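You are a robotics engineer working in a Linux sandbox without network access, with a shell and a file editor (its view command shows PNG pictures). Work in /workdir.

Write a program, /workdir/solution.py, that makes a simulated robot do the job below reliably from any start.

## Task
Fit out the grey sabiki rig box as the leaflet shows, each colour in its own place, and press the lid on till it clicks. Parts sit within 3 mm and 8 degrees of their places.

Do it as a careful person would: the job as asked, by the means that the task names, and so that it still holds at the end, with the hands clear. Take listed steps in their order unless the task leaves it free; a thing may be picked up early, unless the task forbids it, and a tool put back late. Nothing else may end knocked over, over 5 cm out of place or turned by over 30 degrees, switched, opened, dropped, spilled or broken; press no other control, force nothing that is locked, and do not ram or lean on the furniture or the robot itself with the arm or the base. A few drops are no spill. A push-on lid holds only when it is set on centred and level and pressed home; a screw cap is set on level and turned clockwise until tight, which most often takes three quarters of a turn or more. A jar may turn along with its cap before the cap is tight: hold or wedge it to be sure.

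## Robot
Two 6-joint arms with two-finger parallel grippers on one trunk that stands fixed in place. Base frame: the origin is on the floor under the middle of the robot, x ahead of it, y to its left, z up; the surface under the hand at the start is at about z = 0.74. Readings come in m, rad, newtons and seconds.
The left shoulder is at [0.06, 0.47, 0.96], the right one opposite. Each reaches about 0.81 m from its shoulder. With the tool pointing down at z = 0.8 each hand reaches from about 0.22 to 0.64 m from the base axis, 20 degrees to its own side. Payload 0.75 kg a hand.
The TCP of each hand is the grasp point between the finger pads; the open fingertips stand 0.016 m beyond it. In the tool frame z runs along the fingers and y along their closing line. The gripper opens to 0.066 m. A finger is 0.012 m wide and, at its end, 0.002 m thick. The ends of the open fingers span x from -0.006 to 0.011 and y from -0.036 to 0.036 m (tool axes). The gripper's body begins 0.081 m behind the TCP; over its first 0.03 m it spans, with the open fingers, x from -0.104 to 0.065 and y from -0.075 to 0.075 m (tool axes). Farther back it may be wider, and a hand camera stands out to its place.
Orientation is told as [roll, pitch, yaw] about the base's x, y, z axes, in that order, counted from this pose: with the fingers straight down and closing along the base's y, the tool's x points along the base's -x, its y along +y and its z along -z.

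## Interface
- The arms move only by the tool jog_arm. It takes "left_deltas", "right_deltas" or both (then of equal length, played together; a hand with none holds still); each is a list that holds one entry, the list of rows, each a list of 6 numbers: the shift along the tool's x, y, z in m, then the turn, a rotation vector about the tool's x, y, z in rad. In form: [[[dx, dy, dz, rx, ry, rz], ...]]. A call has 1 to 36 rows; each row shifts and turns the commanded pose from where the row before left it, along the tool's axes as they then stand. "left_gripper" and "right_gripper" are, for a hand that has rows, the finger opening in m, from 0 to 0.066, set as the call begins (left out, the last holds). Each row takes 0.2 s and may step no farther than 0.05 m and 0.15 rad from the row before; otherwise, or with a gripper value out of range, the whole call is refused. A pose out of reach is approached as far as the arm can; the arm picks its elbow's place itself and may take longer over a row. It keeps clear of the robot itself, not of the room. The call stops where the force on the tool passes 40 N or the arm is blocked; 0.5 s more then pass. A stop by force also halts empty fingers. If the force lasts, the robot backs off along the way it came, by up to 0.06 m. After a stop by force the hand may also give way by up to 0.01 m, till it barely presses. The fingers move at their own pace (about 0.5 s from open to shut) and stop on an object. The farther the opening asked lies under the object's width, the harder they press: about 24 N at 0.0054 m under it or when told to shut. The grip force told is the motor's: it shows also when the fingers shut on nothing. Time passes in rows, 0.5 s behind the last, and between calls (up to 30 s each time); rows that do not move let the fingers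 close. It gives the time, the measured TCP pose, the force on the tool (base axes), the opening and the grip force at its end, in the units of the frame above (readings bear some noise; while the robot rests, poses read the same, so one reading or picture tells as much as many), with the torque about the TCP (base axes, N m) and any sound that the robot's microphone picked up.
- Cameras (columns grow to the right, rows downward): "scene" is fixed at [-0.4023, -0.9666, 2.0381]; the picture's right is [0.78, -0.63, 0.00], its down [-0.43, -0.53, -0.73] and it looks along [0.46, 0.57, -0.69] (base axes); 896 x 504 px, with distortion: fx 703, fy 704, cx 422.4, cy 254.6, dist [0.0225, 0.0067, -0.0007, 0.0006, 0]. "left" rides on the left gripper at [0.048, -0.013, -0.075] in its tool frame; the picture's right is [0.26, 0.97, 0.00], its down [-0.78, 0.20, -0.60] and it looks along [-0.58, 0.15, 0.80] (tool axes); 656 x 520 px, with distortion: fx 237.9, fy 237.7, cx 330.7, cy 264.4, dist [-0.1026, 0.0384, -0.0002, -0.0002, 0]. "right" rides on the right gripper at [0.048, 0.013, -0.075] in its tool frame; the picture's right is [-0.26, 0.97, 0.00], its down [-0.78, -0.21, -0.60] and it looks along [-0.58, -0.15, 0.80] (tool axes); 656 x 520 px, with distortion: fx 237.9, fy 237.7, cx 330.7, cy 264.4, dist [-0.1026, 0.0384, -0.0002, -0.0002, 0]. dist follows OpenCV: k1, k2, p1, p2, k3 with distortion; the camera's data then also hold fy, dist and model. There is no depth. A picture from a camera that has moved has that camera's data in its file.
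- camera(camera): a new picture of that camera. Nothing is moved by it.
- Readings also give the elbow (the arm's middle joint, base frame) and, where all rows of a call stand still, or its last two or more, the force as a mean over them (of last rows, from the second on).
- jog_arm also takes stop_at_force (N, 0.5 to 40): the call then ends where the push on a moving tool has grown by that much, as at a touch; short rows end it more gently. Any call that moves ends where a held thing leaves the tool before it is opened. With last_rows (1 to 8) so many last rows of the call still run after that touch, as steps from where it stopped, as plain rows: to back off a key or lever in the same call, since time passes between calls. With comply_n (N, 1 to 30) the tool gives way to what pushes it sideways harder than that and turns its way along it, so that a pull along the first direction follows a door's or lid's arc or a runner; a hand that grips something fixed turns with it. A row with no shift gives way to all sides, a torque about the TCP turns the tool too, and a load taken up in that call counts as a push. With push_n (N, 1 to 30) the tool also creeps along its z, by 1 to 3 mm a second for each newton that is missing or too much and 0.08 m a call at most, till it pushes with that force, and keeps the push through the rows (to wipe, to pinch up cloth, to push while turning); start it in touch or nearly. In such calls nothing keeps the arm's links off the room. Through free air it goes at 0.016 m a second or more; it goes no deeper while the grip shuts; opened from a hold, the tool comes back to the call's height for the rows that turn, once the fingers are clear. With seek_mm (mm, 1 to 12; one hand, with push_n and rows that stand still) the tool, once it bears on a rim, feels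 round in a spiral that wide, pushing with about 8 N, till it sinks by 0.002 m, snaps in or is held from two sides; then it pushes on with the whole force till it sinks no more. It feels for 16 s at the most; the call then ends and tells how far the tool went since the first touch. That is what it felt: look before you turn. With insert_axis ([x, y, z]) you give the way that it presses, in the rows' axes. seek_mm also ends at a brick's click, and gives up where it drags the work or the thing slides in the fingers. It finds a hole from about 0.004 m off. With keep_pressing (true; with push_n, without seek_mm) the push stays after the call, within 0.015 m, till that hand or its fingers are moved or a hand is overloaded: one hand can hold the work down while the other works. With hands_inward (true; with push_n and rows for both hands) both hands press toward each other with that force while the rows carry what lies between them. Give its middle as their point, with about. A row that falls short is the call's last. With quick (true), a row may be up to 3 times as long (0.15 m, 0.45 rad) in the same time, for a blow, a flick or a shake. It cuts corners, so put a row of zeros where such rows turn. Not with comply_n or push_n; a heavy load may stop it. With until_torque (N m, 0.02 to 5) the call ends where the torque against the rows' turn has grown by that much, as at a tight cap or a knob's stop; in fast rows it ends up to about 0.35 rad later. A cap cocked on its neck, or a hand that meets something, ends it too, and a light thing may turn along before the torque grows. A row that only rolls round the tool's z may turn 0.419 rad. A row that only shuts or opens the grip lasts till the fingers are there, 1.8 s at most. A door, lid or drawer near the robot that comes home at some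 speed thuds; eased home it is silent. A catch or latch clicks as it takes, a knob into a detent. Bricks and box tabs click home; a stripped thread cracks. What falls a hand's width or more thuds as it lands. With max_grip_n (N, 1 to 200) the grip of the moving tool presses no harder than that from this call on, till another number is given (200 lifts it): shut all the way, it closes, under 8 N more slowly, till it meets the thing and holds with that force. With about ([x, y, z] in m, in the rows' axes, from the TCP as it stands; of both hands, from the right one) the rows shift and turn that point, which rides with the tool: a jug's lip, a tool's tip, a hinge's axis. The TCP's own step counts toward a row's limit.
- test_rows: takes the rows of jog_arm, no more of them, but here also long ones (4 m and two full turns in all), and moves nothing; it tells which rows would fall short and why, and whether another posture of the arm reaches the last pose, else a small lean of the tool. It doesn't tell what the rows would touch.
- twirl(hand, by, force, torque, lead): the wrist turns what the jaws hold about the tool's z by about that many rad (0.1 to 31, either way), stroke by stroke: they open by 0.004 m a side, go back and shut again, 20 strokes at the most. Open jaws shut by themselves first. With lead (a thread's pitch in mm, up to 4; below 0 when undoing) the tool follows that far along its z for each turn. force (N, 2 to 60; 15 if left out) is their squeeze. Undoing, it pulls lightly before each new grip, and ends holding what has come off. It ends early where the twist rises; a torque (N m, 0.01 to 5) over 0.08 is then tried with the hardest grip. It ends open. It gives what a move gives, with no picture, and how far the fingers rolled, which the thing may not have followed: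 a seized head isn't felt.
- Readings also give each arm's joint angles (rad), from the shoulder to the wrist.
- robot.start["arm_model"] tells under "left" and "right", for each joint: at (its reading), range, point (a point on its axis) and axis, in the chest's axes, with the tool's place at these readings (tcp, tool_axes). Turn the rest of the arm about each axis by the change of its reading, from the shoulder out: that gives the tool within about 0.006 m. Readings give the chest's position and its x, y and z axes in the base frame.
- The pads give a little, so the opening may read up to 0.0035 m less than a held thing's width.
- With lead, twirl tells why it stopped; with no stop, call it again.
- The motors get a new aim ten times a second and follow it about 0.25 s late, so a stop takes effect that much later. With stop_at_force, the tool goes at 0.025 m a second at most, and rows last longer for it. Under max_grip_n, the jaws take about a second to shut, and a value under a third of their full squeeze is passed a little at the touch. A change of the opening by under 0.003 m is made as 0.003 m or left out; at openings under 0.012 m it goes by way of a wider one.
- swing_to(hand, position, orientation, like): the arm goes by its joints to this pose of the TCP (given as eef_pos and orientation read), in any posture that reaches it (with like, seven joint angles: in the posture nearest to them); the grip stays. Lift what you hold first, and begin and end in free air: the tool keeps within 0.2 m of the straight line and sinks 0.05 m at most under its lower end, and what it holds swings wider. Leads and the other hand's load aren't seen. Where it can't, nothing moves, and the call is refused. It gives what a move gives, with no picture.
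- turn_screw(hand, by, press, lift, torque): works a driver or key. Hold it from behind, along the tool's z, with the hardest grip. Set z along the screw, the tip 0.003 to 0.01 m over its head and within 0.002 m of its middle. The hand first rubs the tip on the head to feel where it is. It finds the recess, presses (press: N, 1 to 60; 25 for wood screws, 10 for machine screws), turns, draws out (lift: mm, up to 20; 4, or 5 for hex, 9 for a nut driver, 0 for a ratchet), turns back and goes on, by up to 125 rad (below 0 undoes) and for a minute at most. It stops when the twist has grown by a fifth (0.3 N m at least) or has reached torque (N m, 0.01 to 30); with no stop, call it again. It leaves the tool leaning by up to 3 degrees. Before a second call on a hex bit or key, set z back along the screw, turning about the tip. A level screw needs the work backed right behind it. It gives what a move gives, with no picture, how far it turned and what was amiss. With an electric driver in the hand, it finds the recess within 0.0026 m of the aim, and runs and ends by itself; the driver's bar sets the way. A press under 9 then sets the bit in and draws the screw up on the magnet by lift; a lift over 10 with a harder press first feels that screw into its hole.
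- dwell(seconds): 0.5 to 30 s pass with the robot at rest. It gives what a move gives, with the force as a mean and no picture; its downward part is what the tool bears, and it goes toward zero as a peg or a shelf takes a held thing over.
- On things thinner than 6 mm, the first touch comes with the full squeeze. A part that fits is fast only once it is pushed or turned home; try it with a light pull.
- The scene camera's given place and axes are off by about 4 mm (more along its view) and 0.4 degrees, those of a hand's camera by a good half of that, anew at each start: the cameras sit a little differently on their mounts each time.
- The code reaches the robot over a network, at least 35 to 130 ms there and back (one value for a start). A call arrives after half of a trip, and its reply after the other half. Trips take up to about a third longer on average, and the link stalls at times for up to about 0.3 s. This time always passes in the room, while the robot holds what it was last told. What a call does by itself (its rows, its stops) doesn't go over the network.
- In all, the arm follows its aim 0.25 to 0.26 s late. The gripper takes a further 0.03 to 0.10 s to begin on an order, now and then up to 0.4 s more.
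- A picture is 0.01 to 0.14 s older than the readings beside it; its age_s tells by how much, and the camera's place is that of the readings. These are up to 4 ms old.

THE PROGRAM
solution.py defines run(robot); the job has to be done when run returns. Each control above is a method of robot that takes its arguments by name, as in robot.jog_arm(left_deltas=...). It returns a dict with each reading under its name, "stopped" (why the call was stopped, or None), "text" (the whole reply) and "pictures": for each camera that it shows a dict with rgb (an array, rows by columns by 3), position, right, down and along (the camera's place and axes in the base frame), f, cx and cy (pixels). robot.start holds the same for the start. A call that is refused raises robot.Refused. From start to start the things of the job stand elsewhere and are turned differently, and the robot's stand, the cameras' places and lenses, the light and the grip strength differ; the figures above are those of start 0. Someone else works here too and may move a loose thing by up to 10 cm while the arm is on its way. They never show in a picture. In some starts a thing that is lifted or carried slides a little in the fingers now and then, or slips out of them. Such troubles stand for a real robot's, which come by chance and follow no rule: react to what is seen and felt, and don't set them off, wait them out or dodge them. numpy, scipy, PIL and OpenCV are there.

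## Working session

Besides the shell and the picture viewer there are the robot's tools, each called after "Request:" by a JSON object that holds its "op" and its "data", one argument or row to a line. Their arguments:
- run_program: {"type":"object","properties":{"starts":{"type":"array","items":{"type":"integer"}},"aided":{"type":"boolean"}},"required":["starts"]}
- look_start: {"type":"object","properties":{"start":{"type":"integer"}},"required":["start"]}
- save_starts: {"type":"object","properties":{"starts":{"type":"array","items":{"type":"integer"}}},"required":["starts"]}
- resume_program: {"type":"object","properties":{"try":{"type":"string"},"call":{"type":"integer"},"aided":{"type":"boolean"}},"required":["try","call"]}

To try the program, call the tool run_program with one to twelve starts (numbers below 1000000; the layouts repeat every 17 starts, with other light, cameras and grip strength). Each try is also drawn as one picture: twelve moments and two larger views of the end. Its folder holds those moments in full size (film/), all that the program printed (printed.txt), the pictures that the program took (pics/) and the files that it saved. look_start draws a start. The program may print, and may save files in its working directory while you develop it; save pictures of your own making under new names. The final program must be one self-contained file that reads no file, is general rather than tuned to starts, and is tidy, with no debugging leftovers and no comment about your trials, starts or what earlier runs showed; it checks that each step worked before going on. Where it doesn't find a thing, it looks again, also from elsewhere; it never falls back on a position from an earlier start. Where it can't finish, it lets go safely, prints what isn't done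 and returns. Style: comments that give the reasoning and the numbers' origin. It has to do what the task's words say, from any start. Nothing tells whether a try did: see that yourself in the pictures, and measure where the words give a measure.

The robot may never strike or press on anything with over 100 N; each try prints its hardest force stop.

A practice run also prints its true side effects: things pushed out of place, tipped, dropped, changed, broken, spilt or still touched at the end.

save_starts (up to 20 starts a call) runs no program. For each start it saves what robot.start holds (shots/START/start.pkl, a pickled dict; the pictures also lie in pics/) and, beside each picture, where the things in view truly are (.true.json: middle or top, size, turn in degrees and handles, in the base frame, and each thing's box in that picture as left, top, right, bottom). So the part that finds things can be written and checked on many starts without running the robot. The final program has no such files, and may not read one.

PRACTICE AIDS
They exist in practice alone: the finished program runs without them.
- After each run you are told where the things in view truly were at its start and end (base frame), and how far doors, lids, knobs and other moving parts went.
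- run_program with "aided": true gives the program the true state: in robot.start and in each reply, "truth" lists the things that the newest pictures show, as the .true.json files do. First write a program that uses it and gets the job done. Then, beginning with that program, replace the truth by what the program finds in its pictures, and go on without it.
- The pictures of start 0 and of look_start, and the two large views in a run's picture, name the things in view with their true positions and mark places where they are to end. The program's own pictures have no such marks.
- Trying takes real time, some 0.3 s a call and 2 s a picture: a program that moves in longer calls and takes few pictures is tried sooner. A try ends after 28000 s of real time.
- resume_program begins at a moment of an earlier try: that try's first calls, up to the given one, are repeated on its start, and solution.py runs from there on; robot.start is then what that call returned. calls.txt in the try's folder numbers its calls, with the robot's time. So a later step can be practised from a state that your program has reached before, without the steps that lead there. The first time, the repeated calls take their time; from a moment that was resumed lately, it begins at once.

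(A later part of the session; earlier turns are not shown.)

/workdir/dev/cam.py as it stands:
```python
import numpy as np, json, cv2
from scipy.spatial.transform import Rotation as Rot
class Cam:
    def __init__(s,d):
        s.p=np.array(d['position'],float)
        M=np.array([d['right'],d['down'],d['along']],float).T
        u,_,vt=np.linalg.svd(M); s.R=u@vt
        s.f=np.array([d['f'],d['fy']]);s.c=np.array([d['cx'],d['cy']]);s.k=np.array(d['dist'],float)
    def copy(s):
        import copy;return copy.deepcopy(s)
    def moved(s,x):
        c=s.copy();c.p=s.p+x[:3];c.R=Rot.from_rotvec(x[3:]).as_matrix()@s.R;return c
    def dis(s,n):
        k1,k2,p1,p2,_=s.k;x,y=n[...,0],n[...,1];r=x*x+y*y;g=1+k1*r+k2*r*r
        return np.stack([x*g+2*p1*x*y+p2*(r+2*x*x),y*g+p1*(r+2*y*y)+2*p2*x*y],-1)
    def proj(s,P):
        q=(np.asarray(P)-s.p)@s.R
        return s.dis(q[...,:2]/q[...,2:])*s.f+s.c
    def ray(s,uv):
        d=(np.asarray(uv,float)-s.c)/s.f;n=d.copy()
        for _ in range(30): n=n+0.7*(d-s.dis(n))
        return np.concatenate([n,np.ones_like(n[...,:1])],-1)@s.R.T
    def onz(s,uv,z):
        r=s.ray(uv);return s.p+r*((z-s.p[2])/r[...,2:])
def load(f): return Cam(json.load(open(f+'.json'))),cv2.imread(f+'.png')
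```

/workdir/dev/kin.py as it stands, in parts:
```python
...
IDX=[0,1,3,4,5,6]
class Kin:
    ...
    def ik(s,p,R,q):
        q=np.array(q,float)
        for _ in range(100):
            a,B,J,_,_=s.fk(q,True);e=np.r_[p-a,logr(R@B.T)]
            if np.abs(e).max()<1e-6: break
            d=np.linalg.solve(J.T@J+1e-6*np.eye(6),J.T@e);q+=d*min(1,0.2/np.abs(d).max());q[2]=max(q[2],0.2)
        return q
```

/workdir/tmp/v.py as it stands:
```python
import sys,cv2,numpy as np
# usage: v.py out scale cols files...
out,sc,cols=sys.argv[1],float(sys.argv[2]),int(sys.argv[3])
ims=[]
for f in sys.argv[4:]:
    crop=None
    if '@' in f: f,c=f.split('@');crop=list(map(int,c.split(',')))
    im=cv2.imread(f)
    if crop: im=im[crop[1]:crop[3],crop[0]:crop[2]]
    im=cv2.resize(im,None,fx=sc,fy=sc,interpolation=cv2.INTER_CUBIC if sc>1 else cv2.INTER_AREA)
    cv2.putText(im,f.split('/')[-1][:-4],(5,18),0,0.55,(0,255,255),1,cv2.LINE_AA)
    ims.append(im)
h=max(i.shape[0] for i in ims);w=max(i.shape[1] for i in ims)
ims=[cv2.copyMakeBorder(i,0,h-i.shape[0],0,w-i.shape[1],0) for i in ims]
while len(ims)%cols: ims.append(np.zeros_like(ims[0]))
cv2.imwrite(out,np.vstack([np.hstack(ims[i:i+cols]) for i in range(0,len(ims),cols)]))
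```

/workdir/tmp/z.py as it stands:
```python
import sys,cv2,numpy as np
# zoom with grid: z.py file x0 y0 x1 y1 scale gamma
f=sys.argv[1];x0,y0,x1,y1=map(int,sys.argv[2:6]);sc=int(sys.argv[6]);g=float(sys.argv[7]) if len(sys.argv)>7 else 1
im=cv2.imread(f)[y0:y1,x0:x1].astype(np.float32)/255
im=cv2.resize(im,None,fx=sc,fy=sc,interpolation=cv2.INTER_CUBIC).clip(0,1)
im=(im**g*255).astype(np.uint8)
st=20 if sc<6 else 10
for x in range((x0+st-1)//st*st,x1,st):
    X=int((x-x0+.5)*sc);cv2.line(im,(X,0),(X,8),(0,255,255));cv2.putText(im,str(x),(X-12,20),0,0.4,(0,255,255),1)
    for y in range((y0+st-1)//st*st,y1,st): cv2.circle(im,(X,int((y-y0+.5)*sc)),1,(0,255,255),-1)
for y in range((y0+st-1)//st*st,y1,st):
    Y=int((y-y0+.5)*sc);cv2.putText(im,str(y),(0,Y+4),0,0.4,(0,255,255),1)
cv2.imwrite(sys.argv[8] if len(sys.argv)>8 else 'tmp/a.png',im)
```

```bash
cd /workdir; cat > tmp/a.py <<'E'
import sys;sys.path.insert(0,'dev')
from kin import *
import pickle
np.set_printoptions(suppress=True,linewidth=200,precision=1)
for st in (16,):
  S=pickle.load(open(f'shots/{st}/start.pkl','rb'));L=pickle.load(open(f'runs/006_start{st}/log.pkl','rb'))
  k=Kin(S,'right');h='right';p0=L[0]['cmd'][1];q00=k.ik(p0,L[0]['cmd'][2],k.q0);cur='';
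  for r in L:
    h,p,R=r['cmd'];q=np.array(r[h+'_joint angles'])[IDX]
    qc=k.ik(p,R,q);f=lambda v:' '.join('%4.0f'%x for x in v)
    if r['tag'][:1]=='j':
        j=int(r['tag'][1])
        if cur!=r['tag']: print();print(r['tag'],end=': ');cur=r['tag']
        print('%.0f>%.0f'%((qc-q00)[j]*1000,(q-q00)[j]*1000),end=' ')
    else: print(f((p-p0)*1000),'|',' '.join('%5.1f'%x for x in (r[h+'_eef_pos']-p0)*1000),'|',f((q-q00)*1000),'| lag',f((q-qc)*1000),r[h+'_force'])
E
python3 tmp/a.py
```

```text
   0    0    0 |   0.7  -0.2   5.4 |   -2   -8   -2    1    4    1 | lag   -2   -8   -2    1    4    1 [0.6, 0.4, -0.2]
   0    0   -3 |   1.3   0.3   5.3 |   -2   -8   -2    1    1    1 | lag   -2  -11   -7    1    8    1 [0.3, 1.1, 0.5]
   0    0   -6 |   1.5   0.5   2.2 |   -2   -4    2    1   -8    1 | lag   -2  -10   -7    1    7    1 [0.0, 0.3, -0.2]
   0    0   -9 |   1.5   0.7  -0.9 |   -2   -1    5    1  -15    1 | lag   -2  -11   -8    1    7    1 [-0.6, 0.6, 1.4]
   0    0  -12 |   1.7   1.0  -3.5 |   -2    3    7    1  -22    1 | lag   -2  -10  -10    1    8    1 [1.0, 0.6, 1.8]
   0    0  -15 |   1.8   1.4  -6.7 |   -2   10    9    1  -29    1 | lag   -2   -7  -11    1    8    1 [1.1, 1.2, 1.5]
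   0    0  -18 |   2.2   1.3  -9.3 |   -2   13    9    1  -33    1 | lag   -2   -7  -15    1   11    1 [0.0, -0.1, 1.5]
   0    0  -21 |   2.4   1.9 -12.5 |   -2   18   11    1  -39    1 | lag   -2   -6  -16    1   12    1 [1.2, 0.9, 1.4]
   0    0  -24 |   1.9   1.6 -16.1 |   -2   22   18    1  -50    1 | lag   -2   -6  -13    1    8    1 [-0.3, 0.8, 1.1]
   0    0  -27 |   2.3   1.8 -18.9 |   -2   25   19    1  -57    1 | lag   -2   -7  -15    1    9    1 [0.7, -0.7, 1.3]
   0    0  -30 |   2.3   1.8 -22.1 |   -2   31   23    1  -62    1 | lag   -2   -5  -14    1   11    2 [1.2, 0.3, 1.6]
   0    0  -27 |   2.1   1.6 -22.5 |   -2   31   23    1  -62    1 | lag   -2   -1  -11    1    4    1 [-0.7, 0.2, 0.7]
   0    0  -24 |   1.3   1.1 -22.8 |   -2   31   23    1  -57    1 | lag   -2    3   -8    1    1    1 [-0.5, -0.5, 0.5]
   0    0  -21 |   0.6   0.3 -23.1 |   -2   31   23    1  -52    1 | lag   -2    7   -4    1   -1    1 [0.0, -0.1, -1.2]
   0    0  -18 |  -0.2  -0.6 -23.4 |   -2   31   23    1  -46    1 | lag   -2   11   -1    1   -2    1 [2.0, 1.2, -1.4]
   0    0  -15 |  -1.3  -1.8 -23.7 |   -2   31   23    1  -38    1 | lag   -2   14    3    1   -1    1 [0.1, 0.2, -1.2]
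   0    0  -12 |  -2.4  -2.7 -23.6 |   -2   31   23    1  -31    1 | lag   -2   18    6    1   -1    1 [-1.0, -0.1, -0.8]
   0    0   -9 |  -2.5  -2.9 -22.5 |   -2   29   19    1  -22    1 | lag   -2   19    6    1    0    1 [-0.6, -0.7, -1.8]
   0    0   -6 |  -2.4  -2.7 -20.2 |   -2   29   12    1  -13    1 | lag   -2   23    3    1    2    1 [0.1, -0.9, -1.7]
   0    0   -3 |  -2.8  -3.2 -19.7 |   -2   29   11    1   -8    1 | lag   -2   26    6    1   -1    1 [-0.6, 0.5, -2.1]
   0    0    0 |  -2.7  -3.3 -16.8 |   -2   25    5    1    1    1 | lag   -2   25    5    1    1    1 [0.5, 0.4, -2.6]
   0    0    3 |  -2.6  -3.2 -14.0 |   -2   24   -0    1    8    1 | lag   -2   27    4    1   -0    1 [0.4, 0.7, -2.5]
   0    0    6 |  -2.2  -2.8 -11.6 |   -2   22   -5    1   16    1 | lag   -2   29    4    1    0    1 [-0.7, 0.5, -2.0]
   0    0    9 |  -2.6  -3.1  -8.8 |   -2   17   -7    1   22    1 | lag   -2   27    7    1   -1    1 [-0.1, 1.1, -2.0]
   0    0    6 |  -1.9  -2.5  -7.4 |   -2   17  -10    1   23    1 | lag   -2   24   -1    1    7    1 [2.8, 2.2, -0.9]
   0    0    3 |  -1.2  -1.7  -6.7 |   -2   17  -10    1   18    1 | lag   -2   20   -6    1   10    1 [2.2, 2.2, -1.4]
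   0    0    0 |   0.0  -0.3  -6.2 |   -2   17  -10    1    9    1 | lag   -2   17  -10    1    9    1 [3.0, 3.4, 0.3]
   0    0   -3 |   0.0  -0.1  -7.0 |   -2   17   -7    1    2    1 | lag   -2   14  -12    1    9    1 [3.3, 3.2, 0.0]
   0    0   -6 |   0.3   0.2  -7.5 |   -2   17   -5    1   -5    1 | lag   -2   11  -14    1   10    1 [2.7, 2.1, 1.2]
   0    0   -9 |   0.3   0.4  -9.6 |   -2   17    2    1  -15    1 | lag   -2    7  -11    1    7    1 [2.2, 2.7, 0.7]
   0    0  -12 |   0.8   0.9  -9.9 |   -2   17    5    1  -22    1 | lag   -2    4  -12    1    8    1 [2.7, 0.9, 0.1]
   0    0  -15 |   1.1   1.1 -10.8 |   -2   17    7    1  -27    1 | lag   -2    0  -13    1   10    1 [1.0, 1.3, 1.0]
   0   -2  -15 |   0.1  -0.1 -13.7 |   -2   17   18    1  -33    1 | lag    1    6  -13    1    9    4 [1.4, 2.2, 0.6]
   0   -4  -15 |  -1.2  -2.1 -17.0 |   -2   17   28    2  -36   -1 | lag    4   11  -13    1   11    5 [2.2, 2.8, -0.6]
   0   -6  -15 |  -1.7  -4.5 -20.4 |   -6   17   39    2  -41   -5 | lag    2   17  -13    0   10    4 [3.6, 4.4, -0.5]
   0   -8  -15 |  -2.2  -7.3 -24.3 |   -7   17   51    2  -48   -8 | lag    4   22  -11   -1    8    4 [3.7, 3.6, -0.2]
   0  -10  -15 |  -2.2  -9.5 -26.4 |  -11   15   61    4  -53  -12 | lag    3   26  -11    1    8    3 [4.4, 4.5, -1.7]
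   0  -12  -15 |  -2.0 -11.2 -26.9 |  -13   10   70    4  -59  -13 | lag    3   26  -12   -0    6    5 [4.0, 4.0, -0.3]
   0  -14  -15 |  -2.8 -13.3 -25.9 |  -16    3   82    6  -62  -17 | lag    3   24  -10    1    8    4 [5.5, 4.3, -0.6]
   0  -12  -15 |  -2.8 -13.3 -25.7 |  -16    3   82    6  -62  -17 | lag    0   19    0    2    3    1 [0.9, 0.3, -1.0]
   0  -10  -15 |  -2.4 -12.8 -24.5 |  -16    1   79    6  -60  -17 | lag   -2   12    7    3    1   -2 [-1.2, -0.7, -1.7]
   0   -8  -15 |  -1.2 -11.4 -21.6 |  -14    1   70    6  -57  -15 | lag   -3    6    8    3   -1   -3 [-1.3, -1.2, -1.4]
   0   -6  -15 |  -0.7  -8.4 -18.0 |  -11    1   59    6  -53  -12 | lag   -3    1    7    4   -2   -3 [-2.4, -2.0, -0.8]
   0   -4  -15 |   0.1  -5.9 -14.6 |   -9    1   49    6  -48  -10 | lag   -3   -5    8    5   -1   -4 [-2.8, -2.5, 0.3]
   0   -2  -15 |   0.0  -3.2 -11.6 |   -6    3   35    4  -41   -6 | lag   -3   -8    4    4    1   -3 [-3.0, -4.3, -0.2]
   0    0  -15 |   0.2  -1.6 -12.0 |   -4    8   26    4  -36   -3 | lag   -4   -9    6    4    1   -3 [-3.8, -4.2, 0.6]
   0    2  -15 |  -0.7   1.2 -12.5 |    0   15   18    2  -33    2 | lag   -2   -7    8    3   -1   -0 [-4.2, -3.5, 0.0]
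  -2    2  -15 |  -0.9   1.5 -12.5 |    1   15   16    2  -33    4 | lag   -4   -2   -4    4    4   -1 [-2.0, -2.5, 0.5]
  -4    2  -15 |  -2.3   2.8 -12.6 |    5   15   18    2  -34    6 | lag   -3    4  -12    5    7   -2 [2.1, 1.7, 0.9]
  -6    2  -15 |  -4.2   2.5 -15.1 |    7   15   25    1  -36    9 | lag   -3    9  -15    5   10   -2 [2.3, 2.0, -0.1]
  -8    2  -15 |  -7.6   2.5 -18.3 |   12   15   35   -1  -41   13 | lag   -1   14  -15    3   10   -2 [2.4, 2.7, -0.5]
 -10    2  -15 |  -9.1   1.3 -22.3 |   12   15   47   -1  -48   15 | lag   -4   20  -13    4    7   -3 [3.6, 3.7, 0.2]
 -12    2  -15 | -11.9   0.9 -25.3 |   15   15   58   -1  -53   18 | lag   -3   25  -12    5    7   -3 [4.2, 4.3, -1.1]
 -14    2  -15 | -13.9   0.3 -26.7 |   17   10   72   -3  -59   22 | lag   -4   25   -8    4    5   -2 [5.0, 5.3, -0.6]
 -12    2  -15 | -13.9   0.3 -26.5 |   17   10   72   -3  -59   22 | lag   -1   20    2    3    1    1 [0.8, 1.7, -1.4]
 -10    2  -15 | -13.4   0.8 -24.7 |   17   10   66   -3  -57   22 | lag    1   15    6    2   -2    4 [-1.9, -1.9, -0.6]
  -8    2  -15 | -11.5   1.9 -21.2 |   17    8   56   -3  -50   20 | lag    4    7    6    1    1    5 [-0.4, -1.7, -0.8]
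  -6    2  -15 |  -8.8   2.0 -18.5 |   14    8   47   -3  -46   16 | lag    4    2    7    1    0    5 [-2.1, -2.7, -0.6]
  -4    2  -15 |  -6.1   2.7 -14.0 |   10    8   33   -3  -39   13 | lag    2   -3    3   -0    2    5 [-3.5, -3.1, 0.7]
  -2    2  -15 |  -3.8   2.8 -12.1 |    7   10   25   -1  -36    9 | lag    2   -7    5    1    1    4 [-3.8, -4.2, 0.6]
   0    2  -15 |  -2.5   2.7 -12.4 |    5   13   19   -1  -34    8 | lag    3   -9    9    0   -2    6 [-4.1, -3.5, 1.2]
   2    2  -15 |   0.4   3.0 -12.1 |    1   22    2    1  -26    4 | lag    1   -6    3    1    1    5 [-3.1, -3.1, -0.6]
   2    2  -15 |   0.7   3.2 -12.1 |    1   24   -0    1  -26    4 | lag    1   -4    1    1    1    5 [-3.1, -2.8, -0.6]
   2    2  -15 |   0.8   3.3 -12.1 |    1   24   -2    1  -26    4 | lag    1   -4   -1    1    1    5 [-2.7, -3.4, 0.0]
   2    2  -15 |   0.8   3.3 -12.3 |    1   24   -2    1  -24    4 | lag    1   -4   -1    1    3    5 [-2.5, -3.3, 0.3]

j0: 6>1 12>10 18>14 24>21 30>29 24>29 18>17 12>15 6>7 -0>5 -6>-2 
j1: 34>29 40>32 46>34 52>50 58>52 52>52 46>52 40>52 34>52 28>52 22>52 
j2: 5>-0 11>-0 17>4 23>14 29>16 23>16 17>14 11>4 5>4 -1>-5 -7>-9 
j3: 6>6 12>15 18>22 24>23 30>29 24>27 18>27 12>16 6>8 0>6 -6>1 
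j4: -21>-19 -15>-17 -9>-12 -3>2 3>2 -3>2 -9>2 -15>-5 -21>-15 -27>-17 -33>-19 
j5: 6>-1 12>2 18>4 24>18 30>20 24>20 18>20 12>15 6>11 -0>6 -6>-1    8    1  -11 |   6.4   1.4 -13.5 |   -7   34  -16   -1  -24   -3 | lag   -1   10  -12    5   14    4 [-0.2, 1.2, -0.1]
```

```bash
cd /workdir; cat > dev/ortho.py <<'E'
from cam import *
def ortho(c,im,o,u,v,ur,vr,sc=8,g=0.55,step=10):
    """plane through o spanned by u (right), v (down); ranges in mm"""
    U,V=np.meshgrid(np.arange(ur[0],ur[1],np.sign(ur[1]-ur[0])/sc),np.arange(vr[0],vr[1],np.sign(vr[1]-vr[0])/sc))
    P=np.array(o)+(U[...,None]*np.array(u)+V[...,None]*np.array(v))/1000
    uv=c.proj(P).astype(np.float32)
    r=cv2.remap(im.astype(np.float32)/255,uv[...,0],uv[...,1],cv2.INTER_CUBIC).clip(0,1)
    r=(r**g*255).astype(np.uint8)
    for a in range(-1000,1000,step):
        X=int(round((a-ur[0])*sc*np.sign(ur[1]-ur[0])))
        if 0<=X<r.shape[1]:
            cv2.putText(r,str(a),(X-10,12),0,0.4,(0,255,255),1)
            for b in range(-1000,1000,step):
                Y=int(round((b-vr[0])*sc*np.sign(vr[1]-vr[0])))
                if 0<=Y<r.shape[0]: cv2.circle(r,(X,Y),1,(0,255,255),-1)
        Y=int(round((a-vr[0])*sc*np.sign(vr[1]-vr[0])))
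        if 0<=Y<r.shape[0]: cv2.putText(r,str(a),(0,Y+4),0,0.4,(0,255,255),1)
    return r
E
cat > tmp/a.py <<'E'
import sys;sys.path.insert(0,'dev')
from ortho import *
import pickle
B=pickle.load(open('tmp/ba.pkl','rb'));o=[]
for k in ['012_right','040_left']:
    c,im=load('runs/004_start13/pics/'+k);c=c.moved(B[k])
    o.append(ortho(c,im,(.48,.01,.7725),(0,1,0),(1,0,0),(-130,130),(-60,60),sc=6))
cv2.imwrite('tmp/a.png',np.vstack(o))
E
python3 tmp/a.py; python3 tmp/v.py tmp/b.png 0.5 6 $(ls runs/005_start13/pics/*right.png | tail -n +2 | head -30)
```

```text
(no output)
```

View /workdir/tmp/a.png

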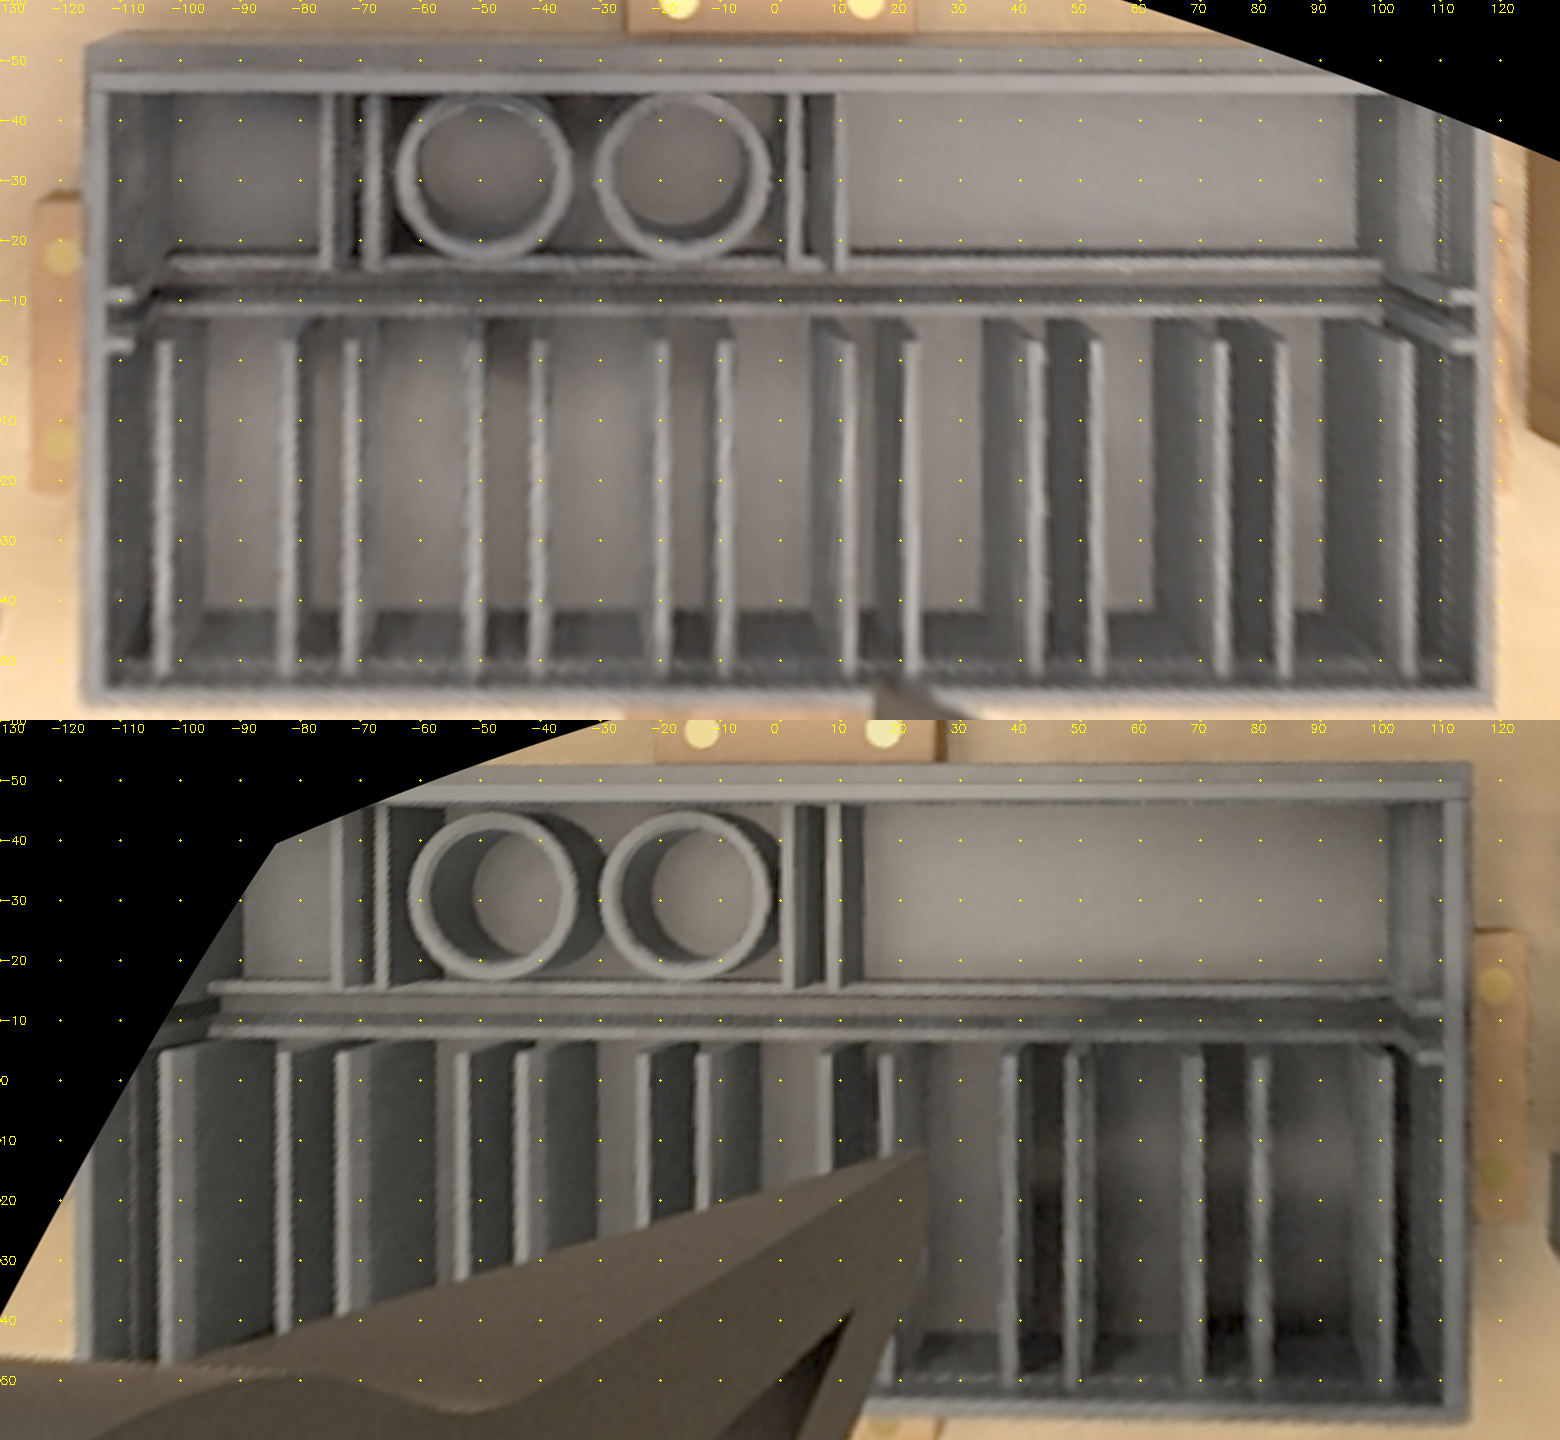

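View /workdir/tmp/b.png

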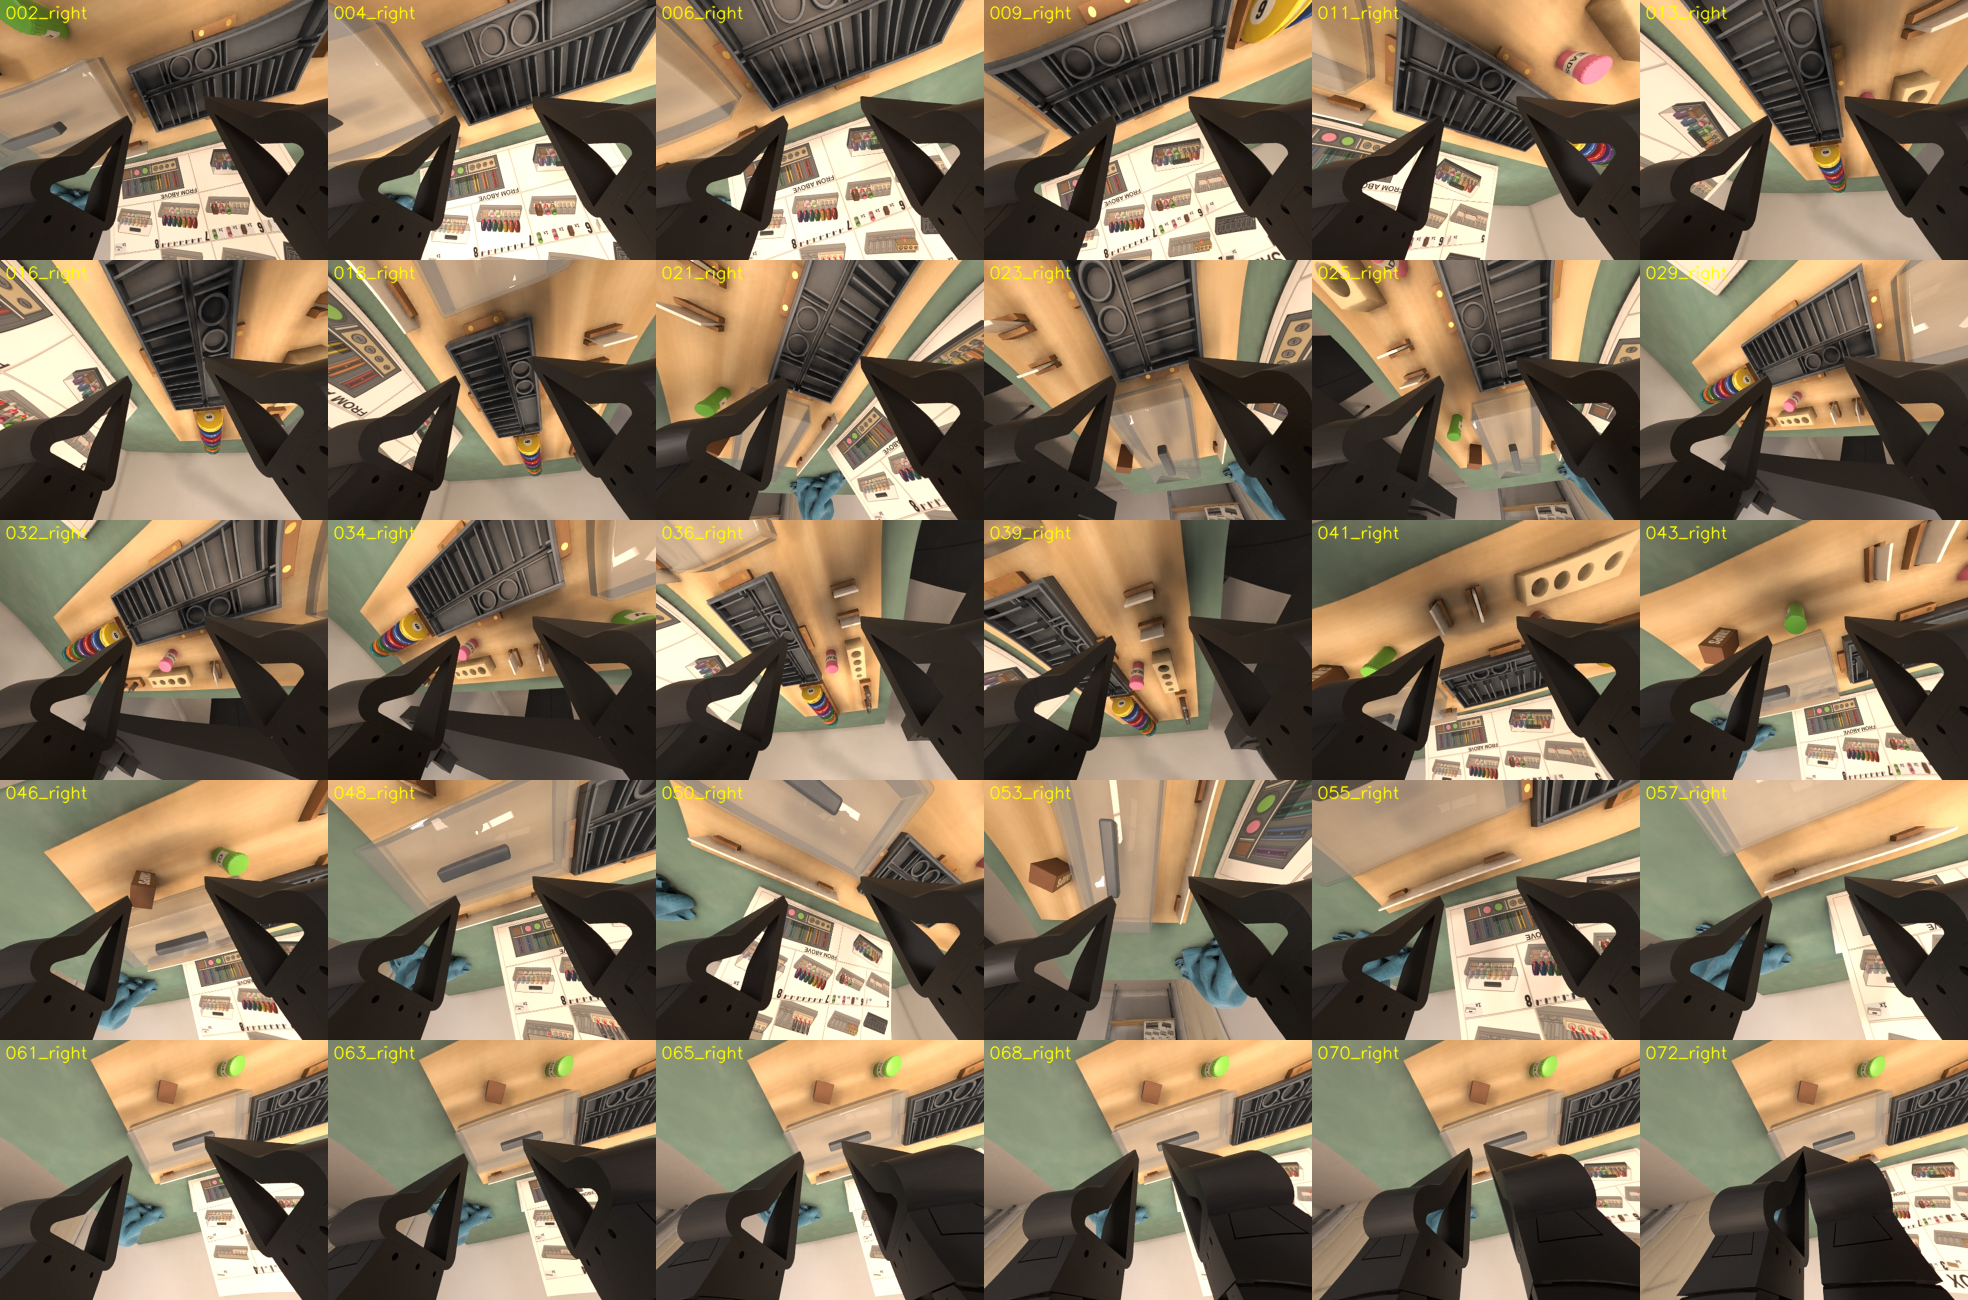

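```bash
cd /workdir; cat > tmp/a.py <<'E'
import sys;sys.path.insert(0,'dev')
from ortho import *
c,im=load('runs/003_start5/pics/019_scene')
a=ortho(c,im,(.48,.01,.758),(0,-1,0),(-1,0,0),(-430,430),(-330,260),sc=2,g=.8,step=20)
cv2.imwrite('tmp/a.png',a)
E
python3 tmp/a.py; python3 tmp/v.py tmp/b.png 0.5 6 $(ls runs/005_start16/pics/*left.png | tail -n +2 | head -24)
```

```text
(no output)
```

View /workdir/tmp/a.png

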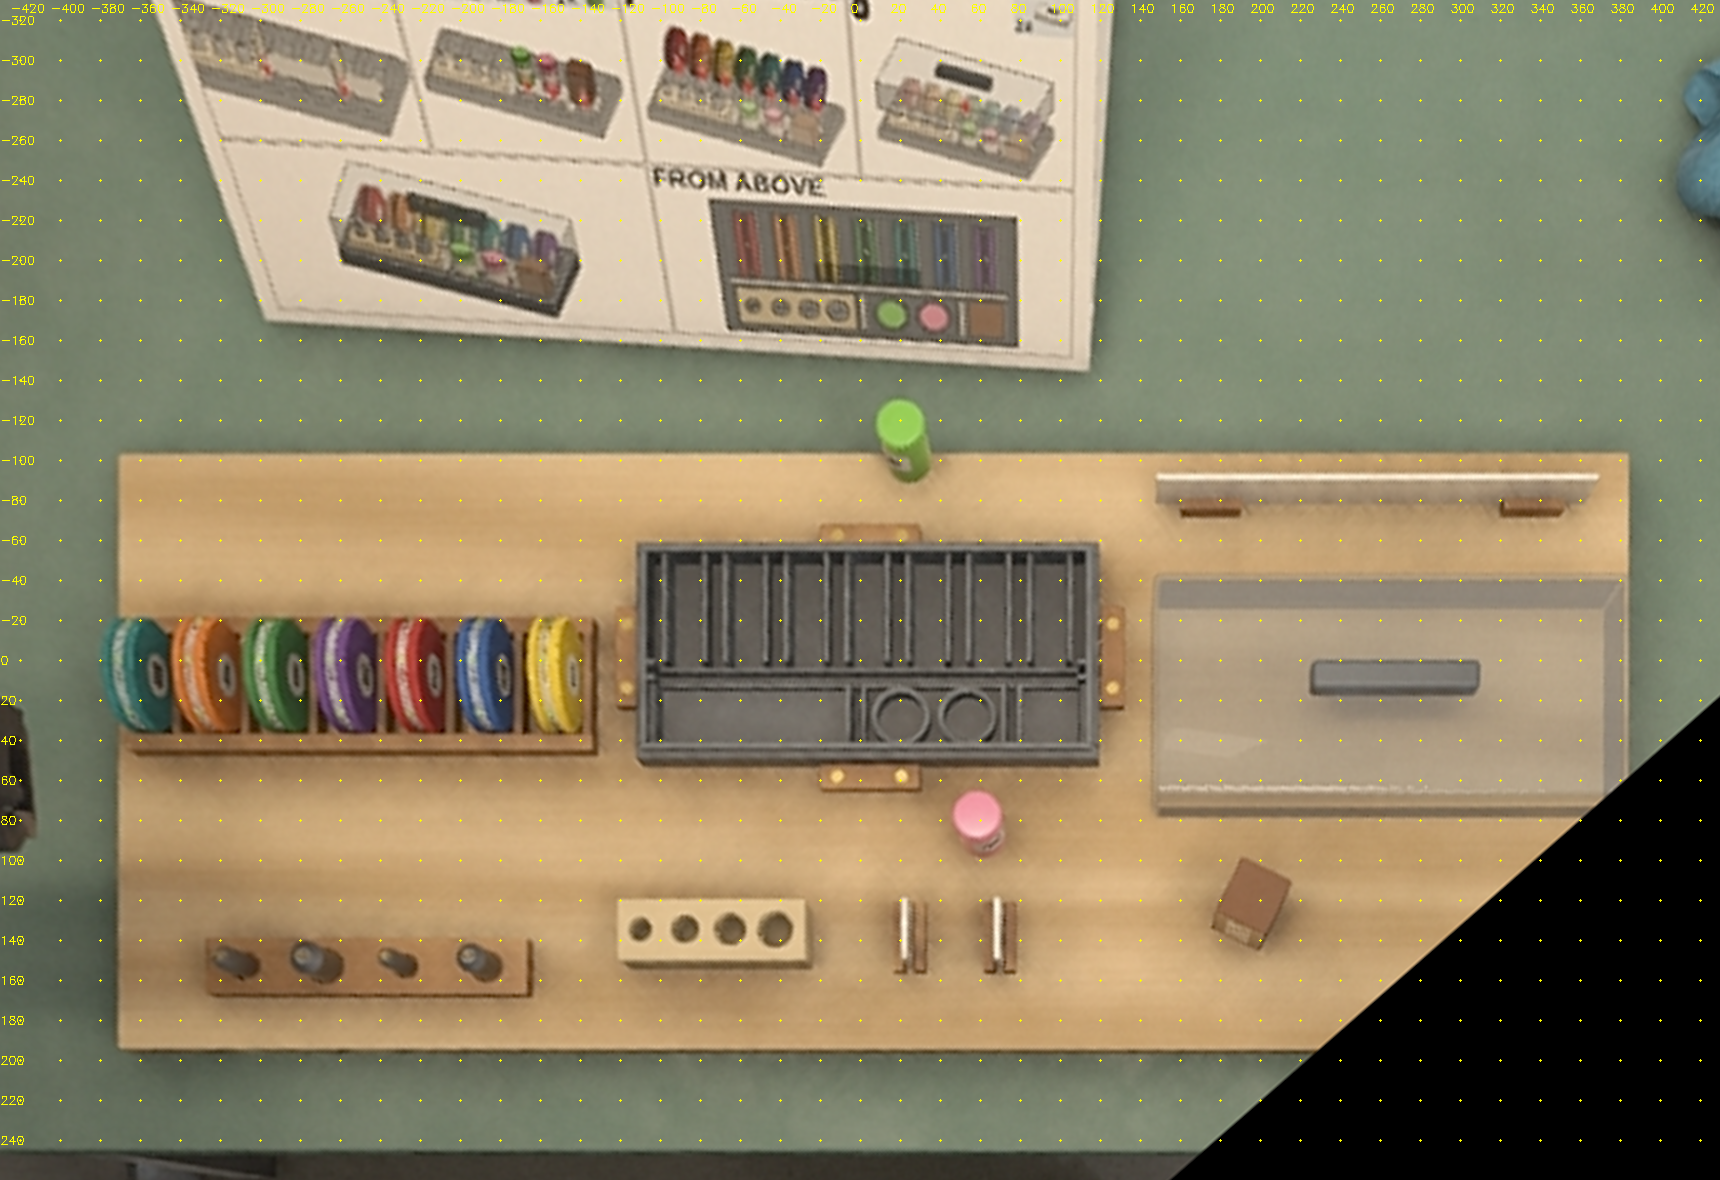

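View /workdir/tmp/b.png

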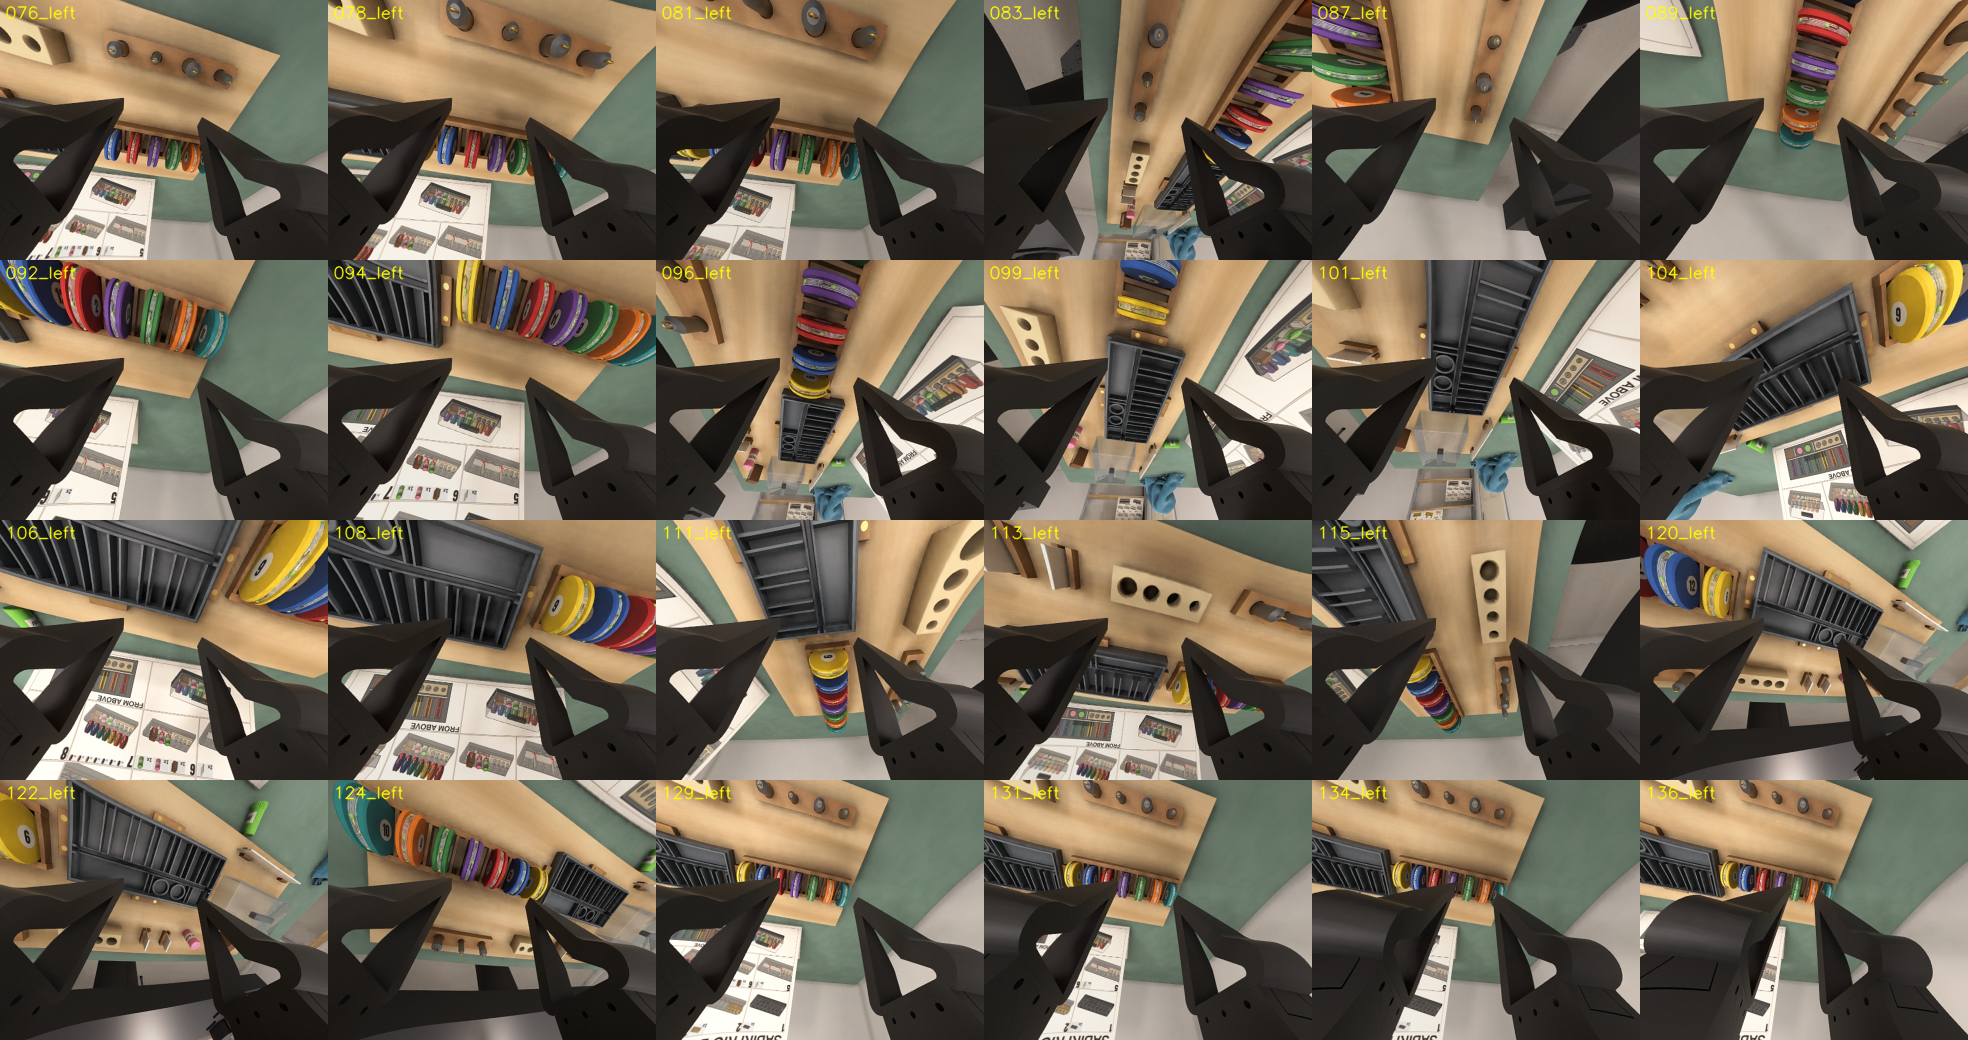

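```bash
cd /workdir; P=runs/005_start13/pics; python3 tmp/z.py $P/061_right.png 0 170 656 520 3 0.45 tmp/a.png; python3 tmp/z.py $P/068_right.png 0 170 656 520 3 0.45 tmp/b.png; python3 - <<'E'
import pickle
L=pickle.load(open('runs/005_start13/log.pkl','rb'))
print([(r['cmd'][0],r[r['cmd'][0]+'_finger_gap']) for r in L if r['tag']=='fing'])
E
```

```text
[('right', 0.066), ('right', 0.0499), ('right', 0.0349), ('right', 0.0221), ('right', 0.012), ('right', 0.0), ('left', 0.066), ('left', 0.0499), ('left', 0.0349), ('left', 0.0221), ('left', 0.012), ('left', 0.0)]
```

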